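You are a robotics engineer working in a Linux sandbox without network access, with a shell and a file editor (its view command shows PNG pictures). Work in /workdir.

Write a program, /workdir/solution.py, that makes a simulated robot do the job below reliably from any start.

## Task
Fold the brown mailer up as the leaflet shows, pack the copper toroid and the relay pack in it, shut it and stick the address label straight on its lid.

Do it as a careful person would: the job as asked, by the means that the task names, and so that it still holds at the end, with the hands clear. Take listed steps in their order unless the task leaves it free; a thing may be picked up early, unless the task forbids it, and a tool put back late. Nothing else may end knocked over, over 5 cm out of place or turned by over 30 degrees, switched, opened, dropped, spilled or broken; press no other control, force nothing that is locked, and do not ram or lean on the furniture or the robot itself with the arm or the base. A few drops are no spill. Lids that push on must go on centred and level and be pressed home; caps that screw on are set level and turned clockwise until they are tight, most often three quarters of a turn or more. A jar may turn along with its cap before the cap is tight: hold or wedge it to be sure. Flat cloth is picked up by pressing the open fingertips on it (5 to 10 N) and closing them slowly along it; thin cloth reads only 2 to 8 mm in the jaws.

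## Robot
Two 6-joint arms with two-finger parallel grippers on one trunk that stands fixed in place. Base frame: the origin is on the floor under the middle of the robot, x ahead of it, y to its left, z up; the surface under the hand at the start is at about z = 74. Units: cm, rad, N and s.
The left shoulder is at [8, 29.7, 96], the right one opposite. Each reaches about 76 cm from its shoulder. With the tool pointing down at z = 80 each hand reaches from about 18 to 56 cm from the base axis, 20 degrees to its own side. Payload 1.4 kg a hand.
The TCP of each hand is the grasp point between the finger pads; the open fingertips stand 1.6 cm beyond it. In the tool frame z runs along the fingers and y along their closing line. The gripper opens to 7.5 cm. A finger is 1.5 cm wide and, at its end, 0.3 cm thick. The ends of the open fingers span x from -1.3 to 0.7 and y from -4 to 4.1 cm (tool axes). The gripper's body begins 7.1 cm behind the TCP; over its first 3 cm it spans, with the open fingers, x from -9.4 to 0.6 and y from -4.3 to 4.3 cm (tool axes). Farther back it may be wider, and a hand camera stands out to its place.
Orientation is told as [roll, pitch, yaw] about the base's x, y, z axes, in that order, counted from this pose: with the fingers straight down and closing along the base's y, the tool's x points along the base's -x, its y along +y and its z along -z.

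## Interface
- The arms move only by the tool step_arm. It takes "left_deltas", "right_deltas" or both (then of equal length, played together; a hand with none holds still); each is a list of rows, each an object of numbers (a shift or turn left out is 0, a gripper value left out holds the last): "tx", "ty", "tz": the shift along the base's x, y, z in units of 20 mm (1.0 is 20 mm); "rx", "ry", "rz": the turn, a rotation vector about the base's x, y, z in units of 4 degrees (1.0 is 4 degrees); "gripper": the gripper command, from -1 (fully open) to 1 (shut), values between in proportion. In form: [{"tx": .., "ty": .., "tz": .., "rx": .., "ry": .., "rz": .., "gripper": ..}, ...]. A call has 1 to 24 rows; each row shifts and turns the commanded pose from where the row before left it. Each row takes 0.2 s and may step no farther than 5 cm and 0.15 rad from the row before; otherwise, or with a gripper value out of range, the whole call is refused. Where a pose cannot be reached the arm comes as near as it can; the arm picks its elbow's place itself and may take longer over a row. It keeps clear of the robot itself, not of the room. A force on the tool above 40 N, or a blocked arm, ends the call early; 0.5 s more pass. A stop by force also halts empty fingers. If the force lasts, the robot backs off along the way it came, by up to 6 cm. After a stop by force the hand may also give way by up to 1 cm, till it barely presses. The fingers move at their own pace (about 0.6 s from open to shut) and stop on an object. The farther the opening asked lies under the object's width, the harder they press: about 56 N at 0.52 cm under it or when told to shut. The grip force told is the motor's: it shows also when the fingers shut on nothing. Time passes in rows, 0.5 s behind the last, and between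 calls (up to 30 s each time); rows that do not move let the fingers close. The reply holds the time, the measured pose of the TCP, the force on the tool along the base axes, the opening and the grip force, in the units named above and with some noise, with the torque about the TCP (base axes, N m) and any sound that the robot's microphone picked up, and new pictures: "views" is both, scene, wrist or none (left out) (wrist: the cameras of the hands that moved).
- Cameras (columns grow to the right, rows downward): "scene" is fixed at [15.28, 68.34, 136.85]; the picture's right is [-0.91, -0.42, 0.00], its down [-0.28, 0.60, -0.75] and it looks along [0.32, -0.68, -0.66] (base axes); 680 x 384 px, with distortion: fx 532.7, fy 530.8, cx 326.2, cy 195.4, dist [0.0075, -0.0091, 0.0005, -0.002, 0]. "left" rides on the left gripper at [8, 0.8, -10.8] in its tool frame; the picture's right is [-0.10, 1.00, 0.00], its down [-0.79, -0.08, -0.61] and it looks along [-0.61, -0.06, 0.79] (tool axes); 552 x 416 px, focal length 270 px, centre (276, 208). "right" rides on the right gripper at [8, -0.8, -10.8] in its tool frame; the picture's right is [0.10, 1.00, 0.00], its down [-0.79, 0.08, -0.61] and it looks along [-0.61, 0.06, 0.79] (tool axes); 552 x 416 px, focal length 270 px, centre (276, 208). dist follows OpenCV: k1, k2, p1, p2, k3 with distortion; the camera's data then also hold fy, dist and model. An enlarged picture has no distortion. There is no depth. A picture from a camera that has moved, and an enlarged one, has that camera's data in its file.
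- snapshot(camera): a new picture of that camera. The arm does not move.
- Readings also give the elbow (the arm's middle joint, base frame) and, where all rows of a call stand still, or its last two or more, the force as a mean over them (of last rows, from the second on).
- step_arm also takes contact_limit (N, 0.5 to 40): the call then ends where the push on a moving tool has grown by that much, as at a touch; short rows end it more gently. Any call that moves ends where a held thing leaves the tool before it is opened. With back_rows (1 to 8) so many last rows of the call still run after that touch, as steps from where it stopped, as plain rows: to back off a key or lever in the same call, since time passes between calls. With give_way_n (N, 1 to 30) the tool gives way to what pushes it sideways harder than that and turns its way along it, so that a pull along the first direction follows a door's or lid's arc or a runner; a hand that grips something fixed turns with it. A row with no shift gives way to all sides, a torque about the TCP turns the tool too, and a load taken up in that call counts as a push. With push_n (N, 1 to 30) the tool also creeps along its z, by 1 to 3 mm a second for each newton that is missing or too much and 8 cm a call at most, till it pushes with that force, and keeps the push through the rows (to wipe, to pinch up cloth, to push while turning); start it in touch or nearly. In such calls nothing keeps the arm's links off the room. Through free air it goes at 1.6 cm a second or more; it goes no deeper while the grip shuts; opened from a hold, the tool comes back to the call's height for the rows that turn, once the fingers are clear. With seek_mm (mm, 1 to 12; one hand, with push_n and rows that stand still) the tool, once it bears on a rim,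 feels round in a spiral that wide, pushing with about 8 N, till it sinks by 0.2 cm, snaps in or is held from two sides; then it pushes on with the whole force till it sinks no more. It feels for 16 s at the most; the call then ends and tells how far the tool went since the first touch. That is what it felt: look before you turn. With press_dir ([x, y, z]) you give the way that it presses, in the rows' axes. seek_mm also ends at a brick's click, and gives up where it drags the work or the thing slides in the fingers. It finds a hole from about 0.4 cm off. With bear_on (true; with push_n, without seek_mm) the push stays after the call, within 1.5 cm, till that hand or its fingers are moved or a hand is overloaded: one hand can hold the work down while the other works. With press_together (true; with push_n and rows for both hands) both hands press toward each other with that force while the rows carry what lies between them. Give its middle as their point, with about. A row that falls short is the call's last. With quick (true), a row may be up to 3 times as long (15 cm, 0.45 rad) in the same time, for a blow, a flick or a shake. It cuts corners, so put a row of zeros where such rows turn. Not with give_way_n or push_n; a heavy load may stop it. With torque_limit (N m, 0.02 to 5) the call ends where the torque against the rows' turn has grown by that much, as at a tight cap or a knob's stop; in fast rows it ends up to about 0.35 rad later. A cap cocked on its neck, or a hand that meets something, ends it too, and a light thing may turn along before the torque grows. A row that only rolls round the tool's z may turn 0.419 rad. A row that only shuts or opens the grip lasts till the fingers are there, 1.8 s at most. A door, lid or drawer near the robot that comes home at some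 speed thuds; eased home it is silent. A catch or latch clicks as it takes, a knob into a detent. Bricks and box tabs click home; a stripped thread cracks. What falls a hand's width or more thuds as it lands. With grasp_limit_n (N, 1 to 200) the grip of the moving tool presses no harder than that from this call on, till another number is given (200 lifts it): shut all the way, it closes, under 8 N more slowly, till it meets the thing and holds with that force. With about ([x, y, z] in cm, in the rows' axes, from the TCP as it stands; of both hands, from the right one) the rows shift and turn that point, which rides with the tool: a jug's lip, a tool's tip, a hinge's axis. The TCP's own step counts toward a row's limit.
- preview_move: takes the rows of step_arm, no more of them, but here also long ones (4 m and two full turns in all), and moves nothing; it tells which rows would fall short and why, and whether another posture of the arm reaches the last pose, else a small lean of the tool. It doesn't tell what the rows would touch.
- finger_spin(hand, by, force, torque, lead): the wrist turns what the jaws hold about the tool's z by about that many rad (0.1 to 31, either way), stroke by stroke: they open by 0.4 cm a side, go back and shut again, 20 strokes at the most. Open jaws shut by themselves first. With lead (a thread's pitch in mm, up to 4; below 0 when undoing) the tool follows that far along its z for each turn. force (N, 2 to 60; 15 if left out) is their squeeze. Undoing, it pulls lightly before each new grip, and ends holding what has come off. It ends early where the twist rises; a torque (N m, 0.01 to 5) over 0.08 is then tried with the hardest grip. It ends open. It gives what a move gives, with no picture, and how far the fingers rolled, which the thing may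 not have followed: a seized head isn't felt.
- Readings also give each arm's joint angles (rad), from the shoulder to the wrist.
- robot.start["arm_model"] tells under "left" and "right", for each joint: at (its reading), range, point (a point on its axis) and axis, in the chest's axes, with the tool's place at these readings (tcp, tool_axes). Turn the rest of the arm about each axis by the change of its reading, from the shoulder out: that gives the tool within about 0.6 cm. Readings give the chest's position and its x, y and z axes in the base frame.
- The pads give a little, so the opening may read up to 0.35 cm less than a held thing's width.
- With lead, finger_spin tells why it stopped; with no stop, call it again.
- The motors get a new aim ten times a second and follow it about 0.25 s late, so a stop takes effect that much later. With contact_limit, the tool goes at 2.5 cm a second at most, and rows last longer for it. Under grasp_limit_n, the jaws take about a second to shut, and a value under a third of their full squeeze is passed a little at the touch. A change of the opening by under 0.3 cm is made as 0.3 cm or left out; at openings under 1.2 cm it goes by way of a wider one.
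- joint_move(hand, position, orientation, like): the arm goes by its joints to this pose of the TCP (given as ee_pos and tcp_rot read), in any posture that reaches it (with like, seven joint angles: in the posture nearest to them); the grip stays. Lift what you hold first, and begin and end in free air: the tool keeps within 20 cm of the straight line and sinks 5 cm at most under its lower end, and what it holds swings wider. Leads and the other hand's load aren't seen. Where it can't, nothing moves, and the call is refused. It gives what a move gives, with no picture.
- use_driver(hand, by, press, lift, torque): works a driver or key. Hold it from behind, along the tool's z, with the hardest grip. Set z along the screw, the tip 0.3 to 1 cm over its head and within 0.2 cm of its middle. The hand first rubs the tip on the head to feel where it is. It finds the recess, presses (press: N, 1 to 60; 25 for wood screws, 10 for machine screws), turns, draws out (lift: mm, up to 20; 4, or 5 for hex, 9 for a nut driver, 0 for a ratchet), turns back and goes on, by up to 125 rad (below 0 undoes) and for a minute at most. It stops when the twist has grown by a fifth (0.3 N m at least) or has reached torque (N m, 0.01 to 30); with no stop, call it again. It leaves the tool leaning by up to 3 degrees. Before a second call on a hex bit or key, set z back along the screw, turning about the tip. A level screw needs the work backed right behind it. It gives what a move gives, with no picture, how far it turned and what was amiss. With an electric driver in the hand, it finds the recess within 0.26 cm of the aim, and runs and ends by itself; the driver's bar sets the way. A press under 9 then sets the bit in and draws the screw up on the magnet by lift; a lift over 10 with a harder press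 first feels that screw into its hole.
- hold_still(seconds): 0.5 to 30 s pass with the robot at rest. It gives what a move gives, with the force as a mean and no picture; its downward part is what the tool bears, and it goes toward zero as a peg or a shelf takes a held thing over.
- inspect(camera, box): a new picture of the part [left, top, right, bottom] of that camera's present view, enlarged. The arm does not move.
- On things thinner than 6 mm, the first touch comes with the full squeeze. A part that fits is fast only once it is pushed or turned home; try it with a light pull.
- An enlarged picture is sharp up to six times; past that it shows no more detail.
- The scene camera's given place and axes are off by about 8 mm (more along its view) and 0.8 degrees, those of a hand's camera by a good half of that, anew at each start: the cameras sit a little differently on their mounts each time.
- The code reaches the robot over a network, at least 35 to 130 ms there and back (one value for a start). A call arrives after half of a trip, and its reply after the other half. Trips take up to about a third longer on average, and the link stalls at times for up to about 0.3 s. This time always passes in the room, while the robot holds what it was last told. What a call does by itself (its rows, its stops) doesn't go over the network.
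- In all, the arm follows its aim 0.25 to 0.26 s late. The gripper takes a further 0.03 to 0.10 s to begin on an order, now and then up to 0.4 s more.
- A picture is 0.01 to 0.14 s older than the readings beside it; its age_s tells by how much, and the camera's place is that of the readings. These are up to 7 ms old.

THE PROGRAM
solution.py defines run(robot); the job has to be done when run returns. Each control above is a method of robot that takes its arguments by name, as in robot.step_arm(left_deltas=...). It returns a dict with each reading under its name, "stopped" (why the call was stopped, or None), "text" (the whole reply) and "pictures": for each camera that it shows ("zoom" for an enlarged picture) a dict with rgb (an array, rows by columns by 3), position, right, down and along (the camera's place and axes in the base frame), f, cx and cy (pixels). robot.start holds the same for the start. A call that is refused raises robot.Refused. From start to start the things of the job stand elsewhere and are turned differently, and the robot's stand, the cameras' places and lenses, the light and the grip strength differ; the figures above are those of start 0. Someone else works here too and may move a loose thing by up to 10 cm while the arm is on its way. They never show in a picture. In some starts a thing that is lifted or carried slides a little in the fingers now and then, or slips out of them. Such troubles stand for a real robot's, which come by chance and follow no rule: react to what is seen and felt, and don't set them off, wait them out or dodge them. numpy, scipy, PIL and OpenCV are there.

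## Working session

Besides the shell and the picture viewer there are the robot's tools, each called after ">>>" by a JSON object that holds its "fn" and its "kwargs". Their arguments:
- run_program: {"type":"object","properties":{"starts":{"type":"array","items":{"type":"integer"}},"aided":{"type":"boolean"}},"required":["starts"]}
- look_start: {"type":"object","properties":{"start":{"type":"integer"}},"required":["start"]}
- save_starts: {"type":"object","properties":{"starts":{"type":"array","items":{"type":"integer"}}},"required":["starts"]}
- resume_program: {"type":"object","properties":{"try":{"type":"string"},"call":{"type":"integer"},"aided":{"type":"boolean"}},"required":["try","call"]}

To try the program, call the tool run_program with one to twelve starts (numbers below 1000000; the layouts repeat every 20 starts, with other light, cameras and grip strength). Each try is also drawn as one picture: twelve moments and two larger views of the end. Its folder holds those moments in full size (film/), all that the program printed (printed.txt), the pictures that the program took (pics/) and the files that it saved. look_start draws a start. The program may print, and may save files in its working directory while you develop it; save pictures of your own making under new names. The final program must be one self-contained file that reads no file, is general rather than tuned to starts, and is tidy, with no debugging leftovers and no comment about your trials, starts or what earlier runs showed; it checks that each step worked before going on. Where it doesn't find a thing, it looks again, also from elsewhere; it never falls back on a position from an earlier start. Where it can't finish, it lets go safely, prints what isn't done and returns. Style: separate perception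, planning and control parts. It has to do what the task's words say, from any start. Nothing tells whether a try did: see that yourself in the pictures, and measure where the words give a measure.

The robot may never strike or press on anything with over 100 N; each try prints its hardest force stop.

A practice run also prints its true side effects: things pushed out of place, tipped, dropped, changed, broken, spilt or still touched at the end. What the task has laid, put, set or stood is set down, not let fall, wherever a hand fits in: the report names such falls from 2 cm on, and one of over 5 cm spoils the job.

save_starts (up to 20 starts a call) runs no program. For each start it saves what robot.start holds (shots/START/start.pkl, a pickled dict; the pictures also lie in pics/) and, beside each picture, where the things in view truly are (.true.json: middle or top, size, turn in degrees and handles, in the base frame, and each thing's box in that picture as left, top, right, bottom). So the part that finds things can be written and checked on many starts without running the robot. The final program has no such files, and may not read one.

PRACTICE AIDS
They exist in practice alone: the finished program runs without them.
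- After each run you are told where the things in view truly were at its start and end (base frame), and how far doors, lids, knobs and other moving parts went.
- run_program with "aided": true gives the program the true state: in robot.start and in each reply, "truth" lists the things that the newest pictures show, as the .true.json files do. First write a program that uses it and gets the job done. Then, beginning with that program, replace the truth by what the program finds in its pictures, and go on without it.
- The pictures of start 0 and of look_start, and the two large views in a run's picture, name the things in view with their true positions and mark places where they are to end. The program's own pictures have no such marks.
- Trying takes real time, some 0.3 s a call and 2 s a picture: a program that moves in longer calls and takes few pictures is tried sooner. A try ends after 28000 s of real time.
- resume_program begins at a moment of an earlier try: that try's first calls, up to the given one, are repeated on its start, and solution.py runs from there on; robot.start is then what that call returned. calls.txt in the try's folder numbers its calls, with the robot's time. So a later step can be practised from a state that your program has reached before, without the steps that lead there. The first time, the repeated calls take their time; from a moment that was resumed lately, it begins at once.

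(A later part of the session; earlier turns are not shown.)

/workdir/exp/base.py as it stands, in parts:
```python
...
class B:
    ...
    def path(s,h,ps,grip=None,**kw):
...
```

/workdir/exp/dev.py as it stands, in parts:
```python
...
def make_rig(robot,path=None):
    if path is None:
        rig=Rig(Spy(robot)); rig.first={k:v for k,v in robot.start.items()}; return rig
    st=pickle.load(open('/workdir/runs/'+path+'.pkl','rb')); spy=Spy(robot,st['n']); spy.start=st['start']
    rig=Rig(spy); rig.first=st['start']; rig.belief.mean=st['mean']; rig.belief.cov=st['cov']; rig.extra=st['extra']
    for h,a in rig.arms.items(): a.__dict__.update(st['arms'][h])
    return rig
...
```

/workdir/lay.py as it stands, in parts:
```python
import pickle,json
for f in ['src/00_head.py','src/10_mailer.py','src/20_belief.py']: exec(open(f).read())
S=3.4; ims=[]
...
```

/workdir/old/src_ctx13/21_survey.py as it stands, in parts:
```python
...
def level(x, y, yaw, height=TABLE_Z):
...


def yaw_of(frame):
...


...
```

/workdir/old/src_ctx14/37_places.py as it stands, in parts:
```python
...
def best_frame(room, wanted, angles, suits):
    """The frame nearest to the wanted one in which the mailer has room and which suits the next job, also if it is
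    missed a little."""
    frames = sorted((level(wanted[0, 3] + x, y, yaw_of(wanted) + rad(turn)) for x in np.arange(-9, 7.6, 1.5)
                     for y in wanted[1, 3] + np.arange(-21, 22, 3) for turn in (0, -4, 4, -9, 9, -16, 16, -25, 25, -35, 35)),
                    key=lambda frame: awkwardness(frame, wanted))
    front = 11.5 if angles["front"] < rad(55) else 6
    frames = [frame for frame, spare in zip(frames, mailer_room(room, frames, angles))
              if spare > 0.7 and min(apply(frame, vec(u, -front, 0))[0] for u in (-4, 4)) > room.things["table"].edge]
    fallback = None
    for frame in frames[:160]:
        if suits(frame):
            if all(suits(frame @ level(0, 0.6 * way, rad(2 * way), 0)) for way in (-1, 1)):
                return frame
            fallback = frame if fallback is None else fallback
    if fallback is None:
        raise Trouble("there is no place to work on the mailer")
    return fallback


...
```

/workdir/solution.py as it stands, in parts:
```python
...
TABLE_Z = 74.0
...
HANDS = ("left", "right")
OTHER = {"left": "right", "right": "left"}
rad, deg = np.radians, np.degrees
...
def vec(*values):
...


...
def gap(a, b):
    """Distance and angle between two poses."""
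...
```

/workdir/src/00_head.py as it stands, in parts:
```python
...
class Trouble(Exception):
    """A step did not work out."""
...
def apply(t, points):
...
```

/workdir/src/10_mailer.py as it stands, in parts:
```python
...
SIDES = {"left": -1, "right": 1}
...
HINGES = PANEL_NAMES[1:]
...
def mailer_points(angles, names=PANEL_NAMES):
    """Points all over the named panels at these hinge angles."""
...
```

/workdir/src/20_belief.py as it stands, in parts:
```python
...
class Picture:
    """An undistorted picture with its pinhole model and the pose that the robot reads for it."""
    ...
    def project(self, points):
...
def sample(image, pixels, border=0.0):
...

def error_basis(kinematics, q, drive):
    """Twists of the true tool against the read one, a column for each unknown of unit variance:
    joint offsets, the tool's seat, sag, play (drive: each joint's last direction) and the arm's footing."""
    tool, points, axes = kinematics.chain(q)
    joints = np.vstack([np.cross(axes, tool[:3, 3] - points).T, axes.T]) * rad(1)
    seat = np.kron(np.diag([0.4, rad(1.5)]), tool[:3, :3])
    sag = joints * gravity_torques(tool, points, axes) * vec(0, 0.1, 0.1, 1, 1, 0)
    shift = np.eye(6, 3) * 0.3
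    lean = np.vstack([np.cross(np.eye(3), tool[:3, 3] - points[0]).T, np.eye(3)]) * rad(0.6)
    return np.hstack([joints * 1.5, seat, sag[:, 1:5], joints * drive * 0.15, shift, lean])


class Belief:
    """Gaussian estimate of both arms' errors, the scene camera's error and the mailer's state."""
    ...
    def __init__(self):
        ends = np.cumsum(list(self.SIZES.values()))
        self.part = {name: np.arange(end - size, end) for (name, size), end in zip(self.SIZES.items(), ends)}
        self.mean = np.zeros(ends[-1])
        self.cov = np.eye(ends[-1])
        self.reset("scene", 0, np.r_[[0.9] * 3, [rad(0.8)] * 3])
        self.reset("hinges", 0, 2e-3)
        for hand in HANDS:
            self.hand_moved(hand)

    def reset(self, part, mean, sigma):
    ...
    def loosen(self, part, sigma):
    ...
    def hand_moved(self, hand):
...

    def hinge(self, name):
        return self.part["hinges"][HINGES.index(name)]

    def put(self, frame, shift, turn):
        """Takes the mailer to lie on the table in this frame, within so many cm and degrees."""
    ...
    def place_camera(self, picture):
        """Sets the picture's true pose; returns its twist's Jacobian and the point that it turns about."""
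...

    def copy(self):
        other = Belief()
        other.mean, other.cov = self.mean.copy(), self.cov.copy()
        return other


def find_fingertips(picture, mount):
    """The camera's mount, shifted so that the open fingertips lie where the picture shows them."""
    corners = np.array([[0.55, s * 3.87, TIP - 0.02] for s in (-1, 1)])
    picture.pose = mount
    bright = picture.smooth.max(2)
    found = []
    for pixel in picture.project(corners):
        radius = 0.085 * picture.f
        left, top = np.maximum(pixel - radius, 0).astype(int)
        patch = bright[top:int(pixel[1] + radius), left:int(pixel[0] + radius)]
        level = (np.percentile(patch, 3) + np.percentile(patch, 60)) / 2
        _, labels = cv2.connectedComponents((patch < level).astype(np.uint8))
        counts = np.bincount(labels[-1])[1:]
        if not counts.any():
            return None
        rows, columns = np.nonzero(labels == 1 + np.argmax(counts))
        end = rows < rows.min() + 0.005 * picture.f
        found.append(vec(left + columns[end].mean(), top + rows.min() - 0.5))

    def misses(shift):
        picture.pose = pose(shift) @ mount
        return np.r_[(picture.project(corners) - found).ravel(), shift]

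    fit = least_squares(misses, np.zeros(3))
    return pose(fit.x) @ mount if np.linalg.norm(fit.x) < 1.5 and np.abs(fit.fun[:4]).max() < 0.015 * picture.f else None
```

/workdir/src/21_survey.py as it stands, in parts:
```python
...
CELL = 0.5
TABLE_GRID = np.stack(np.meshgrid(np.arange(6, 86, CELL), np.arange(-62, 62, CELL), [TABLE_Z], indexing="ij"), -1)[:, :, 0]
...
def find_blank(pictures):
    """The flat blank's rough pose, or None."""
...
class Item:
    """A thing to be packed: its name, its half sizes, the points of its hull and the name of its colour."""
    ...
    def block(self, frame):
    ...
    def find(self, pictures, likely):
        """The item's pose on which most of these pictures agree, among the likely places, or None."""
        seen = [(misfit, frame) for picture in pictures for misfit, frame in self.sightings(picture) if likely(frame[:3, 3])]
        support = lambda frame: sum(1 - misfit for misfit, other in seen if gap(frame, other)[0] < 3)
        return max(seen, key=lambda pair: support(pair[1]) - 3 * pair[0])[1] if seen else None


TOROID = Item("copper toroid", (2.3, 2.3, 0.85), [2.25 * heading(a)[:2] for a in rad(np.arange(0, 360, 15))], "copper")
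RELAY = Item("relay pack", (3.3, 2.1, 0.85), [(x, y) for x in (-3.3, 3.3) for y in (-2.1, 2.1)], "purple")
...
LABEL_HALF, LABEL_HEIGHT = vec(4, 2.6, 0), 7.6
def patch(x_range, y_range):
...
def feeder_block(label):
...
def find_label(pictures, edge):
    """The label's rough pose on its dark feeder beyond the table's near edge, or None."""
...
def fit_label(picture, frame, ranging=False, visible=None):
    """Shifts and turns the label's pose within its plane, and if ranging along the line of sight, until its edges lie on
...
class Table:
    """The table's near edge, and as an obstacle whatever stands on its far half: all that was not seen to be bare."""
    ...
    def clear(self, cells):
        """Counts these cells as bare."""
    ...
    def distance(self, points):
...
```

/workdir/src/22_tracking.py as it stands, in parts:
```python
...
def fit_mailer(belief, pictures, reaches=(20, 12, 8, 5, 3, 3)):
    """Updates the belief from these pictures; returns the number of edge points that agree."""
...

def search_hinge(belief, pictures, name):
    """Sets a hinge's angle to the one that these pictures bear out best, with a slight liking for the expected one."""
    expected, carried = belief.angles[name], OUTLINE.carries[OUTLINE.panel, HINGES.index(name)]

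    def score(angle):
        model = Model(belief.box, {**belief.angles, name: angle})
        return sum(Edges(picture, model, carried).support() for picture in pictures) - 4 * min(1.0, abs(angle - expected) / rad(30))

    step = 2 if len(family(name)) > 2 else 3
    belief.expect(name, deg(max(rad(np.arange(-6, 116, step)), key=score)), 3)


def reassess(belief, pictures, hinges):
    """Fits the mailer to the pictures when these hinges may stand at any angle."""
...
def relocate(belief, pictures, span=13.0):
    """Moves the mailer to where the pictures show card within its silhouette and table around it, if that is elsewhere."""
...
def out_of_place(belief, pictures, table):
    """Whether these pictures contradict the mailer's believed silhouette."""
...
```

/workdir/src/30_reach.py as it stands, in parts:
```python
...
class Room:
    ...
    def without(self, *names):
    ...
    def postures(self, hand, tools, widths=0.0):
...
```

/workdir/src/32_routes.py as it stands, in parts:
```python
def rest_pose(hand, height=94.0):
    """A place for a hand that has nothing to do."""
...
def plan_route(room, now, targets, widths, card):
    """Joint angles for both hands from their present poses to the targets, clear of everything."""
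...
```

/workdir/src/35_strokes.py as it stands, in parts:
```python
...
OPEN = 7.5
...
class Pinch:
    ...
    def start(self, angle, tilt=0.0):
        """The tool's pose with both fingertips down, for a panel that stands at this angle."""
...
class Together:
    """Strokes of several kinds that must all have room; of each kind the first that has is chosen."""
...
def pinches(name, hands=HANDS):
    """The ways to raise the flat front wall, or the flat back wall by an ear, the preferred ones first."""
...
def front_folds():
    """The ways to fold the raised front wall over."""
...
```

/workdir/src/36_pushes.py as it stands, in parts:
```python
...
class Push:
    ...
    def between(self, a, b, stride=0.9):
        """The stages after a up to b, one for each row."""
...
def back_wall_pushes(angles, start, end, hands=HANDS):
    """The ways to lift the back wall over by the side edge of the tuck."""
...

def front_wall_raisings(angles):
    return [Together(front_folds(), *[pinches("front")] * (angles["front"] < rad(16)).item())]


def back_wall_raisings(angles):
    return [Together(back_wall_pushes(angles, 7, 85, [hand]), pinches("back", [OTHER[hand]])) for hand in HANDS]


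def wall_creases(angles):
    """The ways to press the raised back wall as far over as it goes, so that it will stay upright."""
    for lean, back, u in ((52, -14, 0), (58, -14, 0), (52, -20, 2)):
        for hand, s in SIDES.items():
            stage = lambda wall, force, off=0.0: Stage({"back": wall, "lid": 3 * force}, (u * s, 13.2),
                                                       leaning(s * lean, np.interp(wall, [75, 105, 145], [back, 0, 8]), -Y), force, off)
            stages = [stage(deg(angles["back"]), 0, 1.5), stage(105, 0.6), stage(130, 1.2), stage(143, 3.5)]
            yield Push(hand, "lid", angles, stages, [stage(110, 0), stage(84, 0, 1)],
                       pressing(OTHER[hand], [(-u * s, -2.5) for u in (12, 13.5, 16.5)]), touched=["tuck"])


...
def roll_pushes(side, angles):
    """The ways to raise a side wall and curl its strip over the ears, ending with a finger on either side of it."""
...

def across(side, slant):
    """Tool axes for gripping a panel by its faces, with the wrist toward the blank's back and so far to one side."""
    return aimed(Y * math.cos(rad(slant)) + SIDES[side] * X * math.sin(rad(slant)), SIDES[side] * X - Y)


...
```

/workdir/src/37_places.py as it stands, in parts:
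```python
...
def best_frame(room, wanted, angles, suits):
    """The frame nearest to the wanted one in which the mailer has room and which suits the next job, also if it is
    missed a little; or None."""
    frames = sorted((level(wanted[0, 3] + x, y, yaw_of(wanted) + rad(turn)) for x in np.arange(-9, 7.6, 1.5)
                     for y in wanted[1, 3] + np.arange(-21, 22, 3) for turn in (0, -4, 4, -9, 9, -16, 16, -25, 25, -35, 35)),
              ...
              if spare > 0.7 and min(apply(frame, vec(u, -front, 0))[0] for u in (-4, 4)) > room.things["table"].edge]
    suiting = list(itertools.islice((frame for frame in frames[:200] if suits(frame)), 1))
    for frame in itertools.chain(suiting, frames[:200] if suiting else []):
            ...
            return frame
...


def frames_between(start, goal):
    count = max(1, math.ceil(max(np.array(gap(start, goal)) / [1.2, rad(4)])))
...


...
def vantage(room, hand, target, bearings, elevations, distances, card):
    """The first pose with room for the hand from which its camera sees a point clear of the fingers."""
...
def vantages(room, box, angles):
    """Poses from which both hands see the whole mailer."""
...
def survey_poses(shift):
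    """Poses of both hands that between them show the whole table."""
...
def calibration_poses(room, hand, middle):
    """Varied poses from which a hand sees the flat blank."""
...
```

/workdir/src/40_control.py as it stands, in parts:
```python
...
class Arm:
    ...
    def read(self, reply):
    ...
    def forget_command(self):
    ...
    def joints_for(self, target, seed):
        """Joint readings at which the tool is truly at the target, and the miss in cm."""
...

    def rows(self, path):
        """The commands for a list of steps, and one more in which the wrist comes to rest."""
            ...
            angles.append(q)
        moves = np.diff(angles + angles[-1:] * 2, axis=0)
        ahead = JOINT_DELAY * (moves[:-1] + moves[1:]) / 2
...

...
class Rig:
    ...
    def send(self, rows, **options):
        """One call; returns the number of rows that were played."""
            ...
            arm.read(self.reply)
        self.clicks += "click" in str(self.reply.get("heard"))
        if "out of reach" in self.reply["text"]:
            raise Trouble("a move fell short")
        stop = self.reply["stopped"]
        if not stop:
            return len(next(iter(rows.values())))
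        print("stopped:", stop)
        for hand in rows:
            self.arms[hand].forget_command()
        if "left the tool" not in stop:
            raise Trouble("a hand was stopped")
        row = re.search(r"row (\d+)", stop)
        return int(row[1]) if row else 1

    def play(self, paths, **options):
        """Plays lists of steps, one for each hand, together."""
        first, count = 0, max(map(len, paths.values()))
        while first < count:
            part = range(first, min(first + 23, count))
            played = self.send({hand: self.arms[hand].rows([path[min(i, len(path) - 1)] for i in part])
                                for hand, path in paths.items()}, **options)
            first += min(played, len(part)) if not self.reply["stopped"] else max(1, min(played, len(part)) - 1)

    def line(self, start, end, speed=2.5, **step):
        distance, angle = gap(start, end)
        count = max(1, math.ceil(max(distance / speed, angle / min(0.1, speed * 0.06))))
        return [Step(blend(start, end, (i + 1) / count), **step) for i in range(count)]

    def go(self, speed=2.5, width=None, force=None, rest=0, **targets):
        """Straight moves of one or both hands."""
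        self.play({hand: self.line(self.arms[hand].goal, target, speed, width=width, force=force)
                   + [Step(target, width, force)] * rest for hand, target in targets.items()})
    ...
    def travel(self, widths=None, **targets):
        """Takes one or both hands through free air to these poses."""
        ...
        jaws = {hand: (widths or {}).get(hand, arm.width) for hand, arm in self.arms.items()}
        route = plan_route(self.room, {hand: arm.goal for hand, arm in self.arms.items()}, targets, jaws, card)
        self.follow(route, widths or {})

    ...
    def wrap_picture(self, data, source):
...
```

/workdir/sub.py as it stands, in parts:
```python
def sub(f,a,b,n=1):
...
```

```bash
cd /workdir && python3 - <<'E'
from sub import *
f='src/37_places.py'
between(f,'    suiting = list(','def frames_between','''    fallback = None
    for frame in filter(suits, frames[:200]):
        if all(suits(frame @ level(0, 0.6 * way, rad(2 * way), 0)) for way in (-1, 1)):
            return frame
        fallback = frame if fallback is None else fallback
    return fallback


''')
f='src/36_pushes.py'
between(f,'def front_wall_raisings','def back_wall_raisings','''def front_wall_raisings(angles):
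    """The ways to fold the front wall over, and before that to raise it if it is too flat to get behind."""
    return [Together(front_folds()) if angles["front"] > rad(16) else Together(front_folds(), pinches("front"))]


''')
sub(f,'''def back_wall_raisings(angles):
''','''def back_wall_raisings(angles):
    """The ways to lift the flat back wall by an ear, so that the other hand gets under the tuck."""
''')
sub(f,'''def across(side, slant):''','''def both_rolls(angles):
    return [Together(*(roll_pushes(side, angles) for side in SIDES))]


def across(side, slant):''')
sub(f,'''def wall_creases(angles):''','''def back_wall_uprightings(angles):
    """The ways to hold the back wall against its ears' stop, so that it stays nearly upright."""
    for push in back_wall_pushes(angles, deg(angles["back"]), 97):
        push.returns[0].angles["back"] = 84
        yield push


def wall_creases(angles):''')

f='src/40_control.py'
between(f,'    def rows(self, path):','        moves = np.diff','''    def course(self, path):
        """The joint angles from the present aim through a list of steps."""
        angles = [self.aim]
        for step in path:
            q, miss = self.joints_for(step.target, angles[-1])
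            if miss > 0.3:
                raise Trouble(f"out of the {self.hand} arm's reach")
            angles.append(q)
        return angles

    def rows(self, path, angles):
        """The commands for a list of steps and their course, and one more in which the wrist comes to rest."""
''')
between(f,'        self.clicks += "click"','    def line(','''        self.clicks += "click" in str(self.reply.get("heard"))
        stop = self.reply["stopped"]
        for hand in rows if stop else ():
            self.arms[hand].forget_command()
        if "out of reach" in self.reply["text"]:
            raise Trouble("a move fell short")
        if not stop:
            return len(next(iter(rows.values())))
        if "left the tool" not in stop:
            raise Trouble("a hand was stopped")
        row = re.search(r"row (\\d+)", stop)
        return int(row[1]) if row else 1

    def play(self, paths, **options):
        """Plays lists of steps, one for each hand, together."""
        first, count = 0, max(map(len, paths.values()))
        while first < count:
            part = range(first, min(first + 23, count))
            steps = {hand: [path[min(i, len(path) - 1)] for i in part] for hand, path in paths.items()}
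            courses = {hand: self.arms[hand].course(path) for hand, path in steps.items()}
            played = self.send({hand: self.arms[hand].rows(steps[hand], courses[hand]) for hand in paths}, **options)
            first += min(played, len(part)) if not self.reply["stopped"] else max(1, min(played, len(part)) - 1)

    def reset_command(self, hand):
        """In free air: has the robot take the hand's present pose for its command."""
        self.reply = self.robot.joint_move(hand=hand, position=self.reply[hand + "_ee_pos"], orientation=self.reply[hand + "_tcp_rot"],
                                           like=self.reply[hand + "_joint angles"])
        self.arms[hand].forget_command()
        self.arms[hand].read(self.reply)

''')
sub(f,'''        route = plan_route(self.room, {hand: arm.goal for hand, arm in self.arms.items()}, targets, jaws, card)
''','''        if any(self.room.postures(hand, tool).margin < 0 for hand, tool in targets.items()):
            raise Trouble("a place is out of reach")
        route = plan_route(self.room, {hand: arm.goal for hand, arm in self.arms.items()}, targets, jaws, card)
''')
E
cat > src/45_watching.py <<'E'
# ---------------------------------------------------------------- control: looking

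ITEMS = (RELAY, TOROID)


class Watcher:
    """Takes the cameras to where they are needed, and keeps track of where things are."""

    def __init__(self, rig):
        self.rig, self.belief, self.room, self.arms = rig, rig.belief, rig.room, rig.arms
        self.scene = Picture(rig.robot.start["pictures"]["scene"], "scene")
        self.places, self.label, self.locked = {}, None, set()

    @property
    def table(self):
        return self.room.things["table"]

    def note_item(self, item, frame):
        self.places[item], self.room.things[item.name] = frame, item.block(frame)

    def forget_item(self, item):
        self.places.pop(item, None)
        self.room.things.pop(item.name, None)

    def note_label(self, frame):
        self.label, self.room.things["feeder"] = frame, feeder_block(frame)

    def pictures(self, *hands):
        for hand in hands:
            self.belief.hand_moved(hand)
        return [self.rig.picture(hand) for hand in hands]

    def close_up(self, source, points):
        """An enlarged picture of the part of a camera's view that holds these points, or None if they are outside it."""
        view = self.scene if source == "scene" else self.rig.wrap_picture(self.rig.robot.start["pictures"][source], source)
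        self.belief.place_camera(view)
        pixels = view.project(points)
        half = view.size / 2 * np.clip((np.ptp(pixels, axis=0) / view.size).max(), 0.17, 1)
        middle = (pixels.min(0) + pixels.max(0)) / 2
        if np.any(np.abs(middle - view.size / 2) > view.size / 2):
            return None
        middle = np.clip(middle, half, view.size - half)
        return self.rig.picture(source, np.r_[middle - half, middle + half])

    def tour(self, shift):
        """Pictures of the whole table from both hands."""
        pictures = []
        for poses in survey_poses(shift):
            self.rig.travel(dict.fromkeys(HANDS, 0), **poses)
            pictures += self.pictures(*HANDS)
        return pictures

    def on_table(self, point):
        return self.table.edge < point[0] < 80 and abs(point[1]) < 55

    def survey(self):
        """Finds the flat blank, the table's bounds, the items and the label."""
        for shift in (0, 4, 2, 6):
            self.belief.forget()
            self.room.things.clear()
            seen = self.tour(shift)
            pictures = [self.rig.picture("scene")] + seen
            if not fit_blank(self.belief, pictures):
                continue
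            self.room.things["table"] = Table(seen, self.belief.box)
            label, frames = find_label(seen, self.table.edge), [item.find(pictures, self.on_table) for item in ITEMS]
            if any(frame is None for frame in frames + [label]) or any(out_of_place(self.belief, [picture], self.table) for picture in seen):
                continue
            self.note_label(label)
            for item, frame in zip(ITEMS, frames):
                self.note_item(item, frame)
            self.table.clear(np.min([thing.distance(TABLE_GRID) for thing in self.room.without("table").things.values()], 0) < 3)
            return
        raise Trouble("the things of the job were not all found")

    def calibrate(self):
        """Learns each camera's mount from its fingertips, and the arms' errors from varied views of the flat blank."""
        middle = np.clip(self.belief.box[:3, 3], [34, -8, TABLE_Z], [42, 8, TABLE_Z])
        for hand, arm in self.arms.items():
            mounts = []
            for tool in calibration_poses(self.room, hand, middle):
                self.rig.travel({hand: OPEN}, **{hand: tool, OTHER[hand]: rest_pose(OTHER[hand])})
                if arm.mount is arm.nominal_mount and arm.opening > OPEN - 0.1:
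                    found = find_fingertips(self.rig.picture(hand, [166, 135, 386, 235]), arm.nominal_mount)
                    if found is not None and any(gap(found, other)[0] < 0.12 for other in mounts):
                        self.belief.camera_shifted(hand, found[:3, 3] - arm.mount[:3, 3])
                        arm.mount = found
                    mounts += [] if found is None else [found]
                self.look(hand)

    def look(self, *hands):
        """Refines the mailer's pose from where these hands are."""
        pictures, before = self.pictures(*hands), self.belief.copy()
        fit_mailer(self.belief, pictures)
        if out_of_place(self.belief, pictures, self.table):
            self.belief.take_over(before)
            raise Trouble("the mailer is not where it was")

    def overview(self):
        """Pictures of the whole mailer: from both hands, and from the scene camera if it has it in view."""
        self.rig.travel(dict.fromkeys(HANDS, 0), **vantages(self.room, self.belief.box, self.belief.angles))
        points = apply(self.belief.box, mailer_points(self.belief.angles))
        scene = self.close_up("scene", np.vstack([points + 5 * way for way in (X, -X, Y, -Y, Z)]))
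        return self.pictures(*HANDS) + ([] if scene is None else [scene])

    def observe(self, hinges=()):
        """Measures the mailer anew, when these of its hinges may have come to any angle."""
        free = [name for name in HINGES if name not in self.locked]
        self.belief.loosen([self.belief.hinge(name) for name in free], rad(1.5))
        self.belief.nudged(0.15, 0.7)
        pictures, before = self.overview(), self.belief.copy()
        reassess(self.belief, pictures, [name for name in free if name in hinges])
        for search in ([], free, free):
            if not out_of_place(self.belief, pictures[:2], self.table):
                break
            self.belief.take_over(before)
            self.belief.nudged(1, 4)
            relocate(self.belief, pictures[:2])
            pictures = self.overview() if gap(self.belief.box, before.box)[0] > 2 else pictures
            reassess(self.belief, pictures, [name for name in free if name in hinges or name in search])
        for item, place in list(self.places.items()):
            frame = item.find(pictures, lambda point: np.linalg.norm(point - place[:3, 3]) < 13)
            if frame is not None and gap(frame, place)[0] > 2:
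                self.note_item(item, frame)

    def sight_item(self, item, hand):
        """Whether a hand's camera shows an item near its noted place; notes the new one."""
        place = self.places[item][:3, 3]
        frame = item.find(self.pictures(hand), lambda point: np.linalg.norm(point - place) < 13)
        if frame is not None:
            self.note_item(item, frame)
        return frame is not None

    def search_item(self, item):
        """Looks all over the table for an item."""
        self.forget_item(item)
        for shift in (0, 4):
            frame = item.find(self.tour(shift) + [self.rig.picture("scene")], self.on_table)
            if frame is not None:
                return self.note_item(item, frame)
        raise Trouble(f"the {item.name} was not found")

    def view(self, hand, target, bearings, elevations, distances):
        """Takes a hand to a vantage for a point."""
        card = apply(self.belief.box, mailer_points(self.belief.angles))
        tool = vantage(self.room, hand, target, rad(np.array(bearings)), elevations, distances, card)
        self.rig.travel({hand: 0}, **{hand: tool, OTHER[hand]: rest_pose(OTHER[hand])})

    def contents(self):
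        """The items that are seen to lie in the open mailer."""
        box = self.belief.box
        self.view("left", box[:3, 3], deg(yaw_of(box)) + vec(-90, -110, -130, -150, 180), (72, 66, 60), (30, 27))
        picture, = self.pictures("left")
        return [item for item in ITEMS if item.lies_in(picture, box)]

    def sight_label(self, hand, frame, ranging=False):
        """The label's pose as a hand's camera shows it near a frame, or None."""
        picture = self.close_up(hand, apply(frame, 2 * LABEL_HALF * np.array([X, -X, Y, -Y])))
        found, share = (None, 0) if picture is None else fit_label(picture, frame, ranging)
        return found if share > 0.6 else None

    def find_label_again(self):
        """Measures the label on its feeder from nearby; if it is not there, looks all over the table."""
        for shift in (None, 0, 4):
            label = self.label if shift is None else find_label(self.tour(shift), self.table.edge)
            if label is not None:
                self.note_label(label)
                self.view("right", label[:3, 3], deg(yaw_of(label)) - 90 + vec(0, 25, -25, 50, -50, 90, -90), (55, 65, 45), (25, 29))
                label = self.sight_label("right", label)
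                if label is not None:
                    return self.note_label(label)
        raise Trouble("the label was not found")
E
python3 - <<'E'
import os; os.chdir('/workdir')
from sub import *
f='src/20_belief.py'
between(f,'        self.mean = np.zeros(ends[-1])','        self.reset("scene"','''        self.forget()

    def forget(self):
        self.mean = np.zeros(sum(self.SIZES.values()))
        self.cov = np.eye(len(self.mean))
''')
sub(f,'''    def hinge(self, name):''','''    def camera_shifted(self, hand, shift):
        """Keeps a camera where it is believed to be while its mount is found to be shifted along the tool's axes."""
        self.mean[self.part[hand][6:9]] -= shift / SEAT_SPREAD

    def nudged(self, shift, turn):
        """Notes that the mailer may have slid by so many cm and degrees."""
        self.loosen("box", [shift, shift, 0, 0, 0, rad(turn)])

    def hinge(self, name):''')
sub(f,'np.diag([0.4, rad(1.5)])','np.diag([SEAT_SPREAD, rad(1.5)])')
sub(f,'def error_basis(','SEAT_SPREAD = 0.4\n\n\ndef error_basis(')
between(f,'    def copy(self):','def find_fingertips','''    def take_over(self, other):
        self.mean, self.cov = other.mean.copy(), other.cov.copy()

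    def copy(self):
        other = Belief()
        other.take_over(self)
        return other


''')
f='src/22_tracking.py'
sub(f,'def search_hinge(','''def fit_blank(belief, pictures):
    """Whether these pictures show the flat blank; fits the belief to them, one after the other."""
    frame = find_blank(pictures)
    if frame is not None:
        belief.put(frame, 2.5, 10)
        for picture in pictures:
            for hand in HANDS:
                belief.hand_moved(hand)
            fit_mailer(belief, [picture], (40, 28, 18, 12, 8, 5, 3, 3))
        for picture in pictures:
            belief.place_camera(picture)
    return frame is not None


def search_hinge(''')
f='src/21_survey.py'
sub(f,'''TOROID = Item(''','''    def lies_in(self, picture, box):
        """Whether a picture from above shows a good part of the item's top within the open mailer."""
        floor = patch((-8, 8), (-4.5, 4.5)) + 2 * self.half[2] * Z
        shown = sample(np.float32(getattr(picture.colours, self.colour)), picture.project(apply(box, floor))[None])
        return shown.sum() * (CELL / 2) ** 2 > 3


TOROID = Item(''')
s=open(f).read().replace('if seen else None\n\n\n    def lies_in','if seen else None\n\n    def lies_in'); open(f,'w').write(s)
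E
```

```text
(no output)
```

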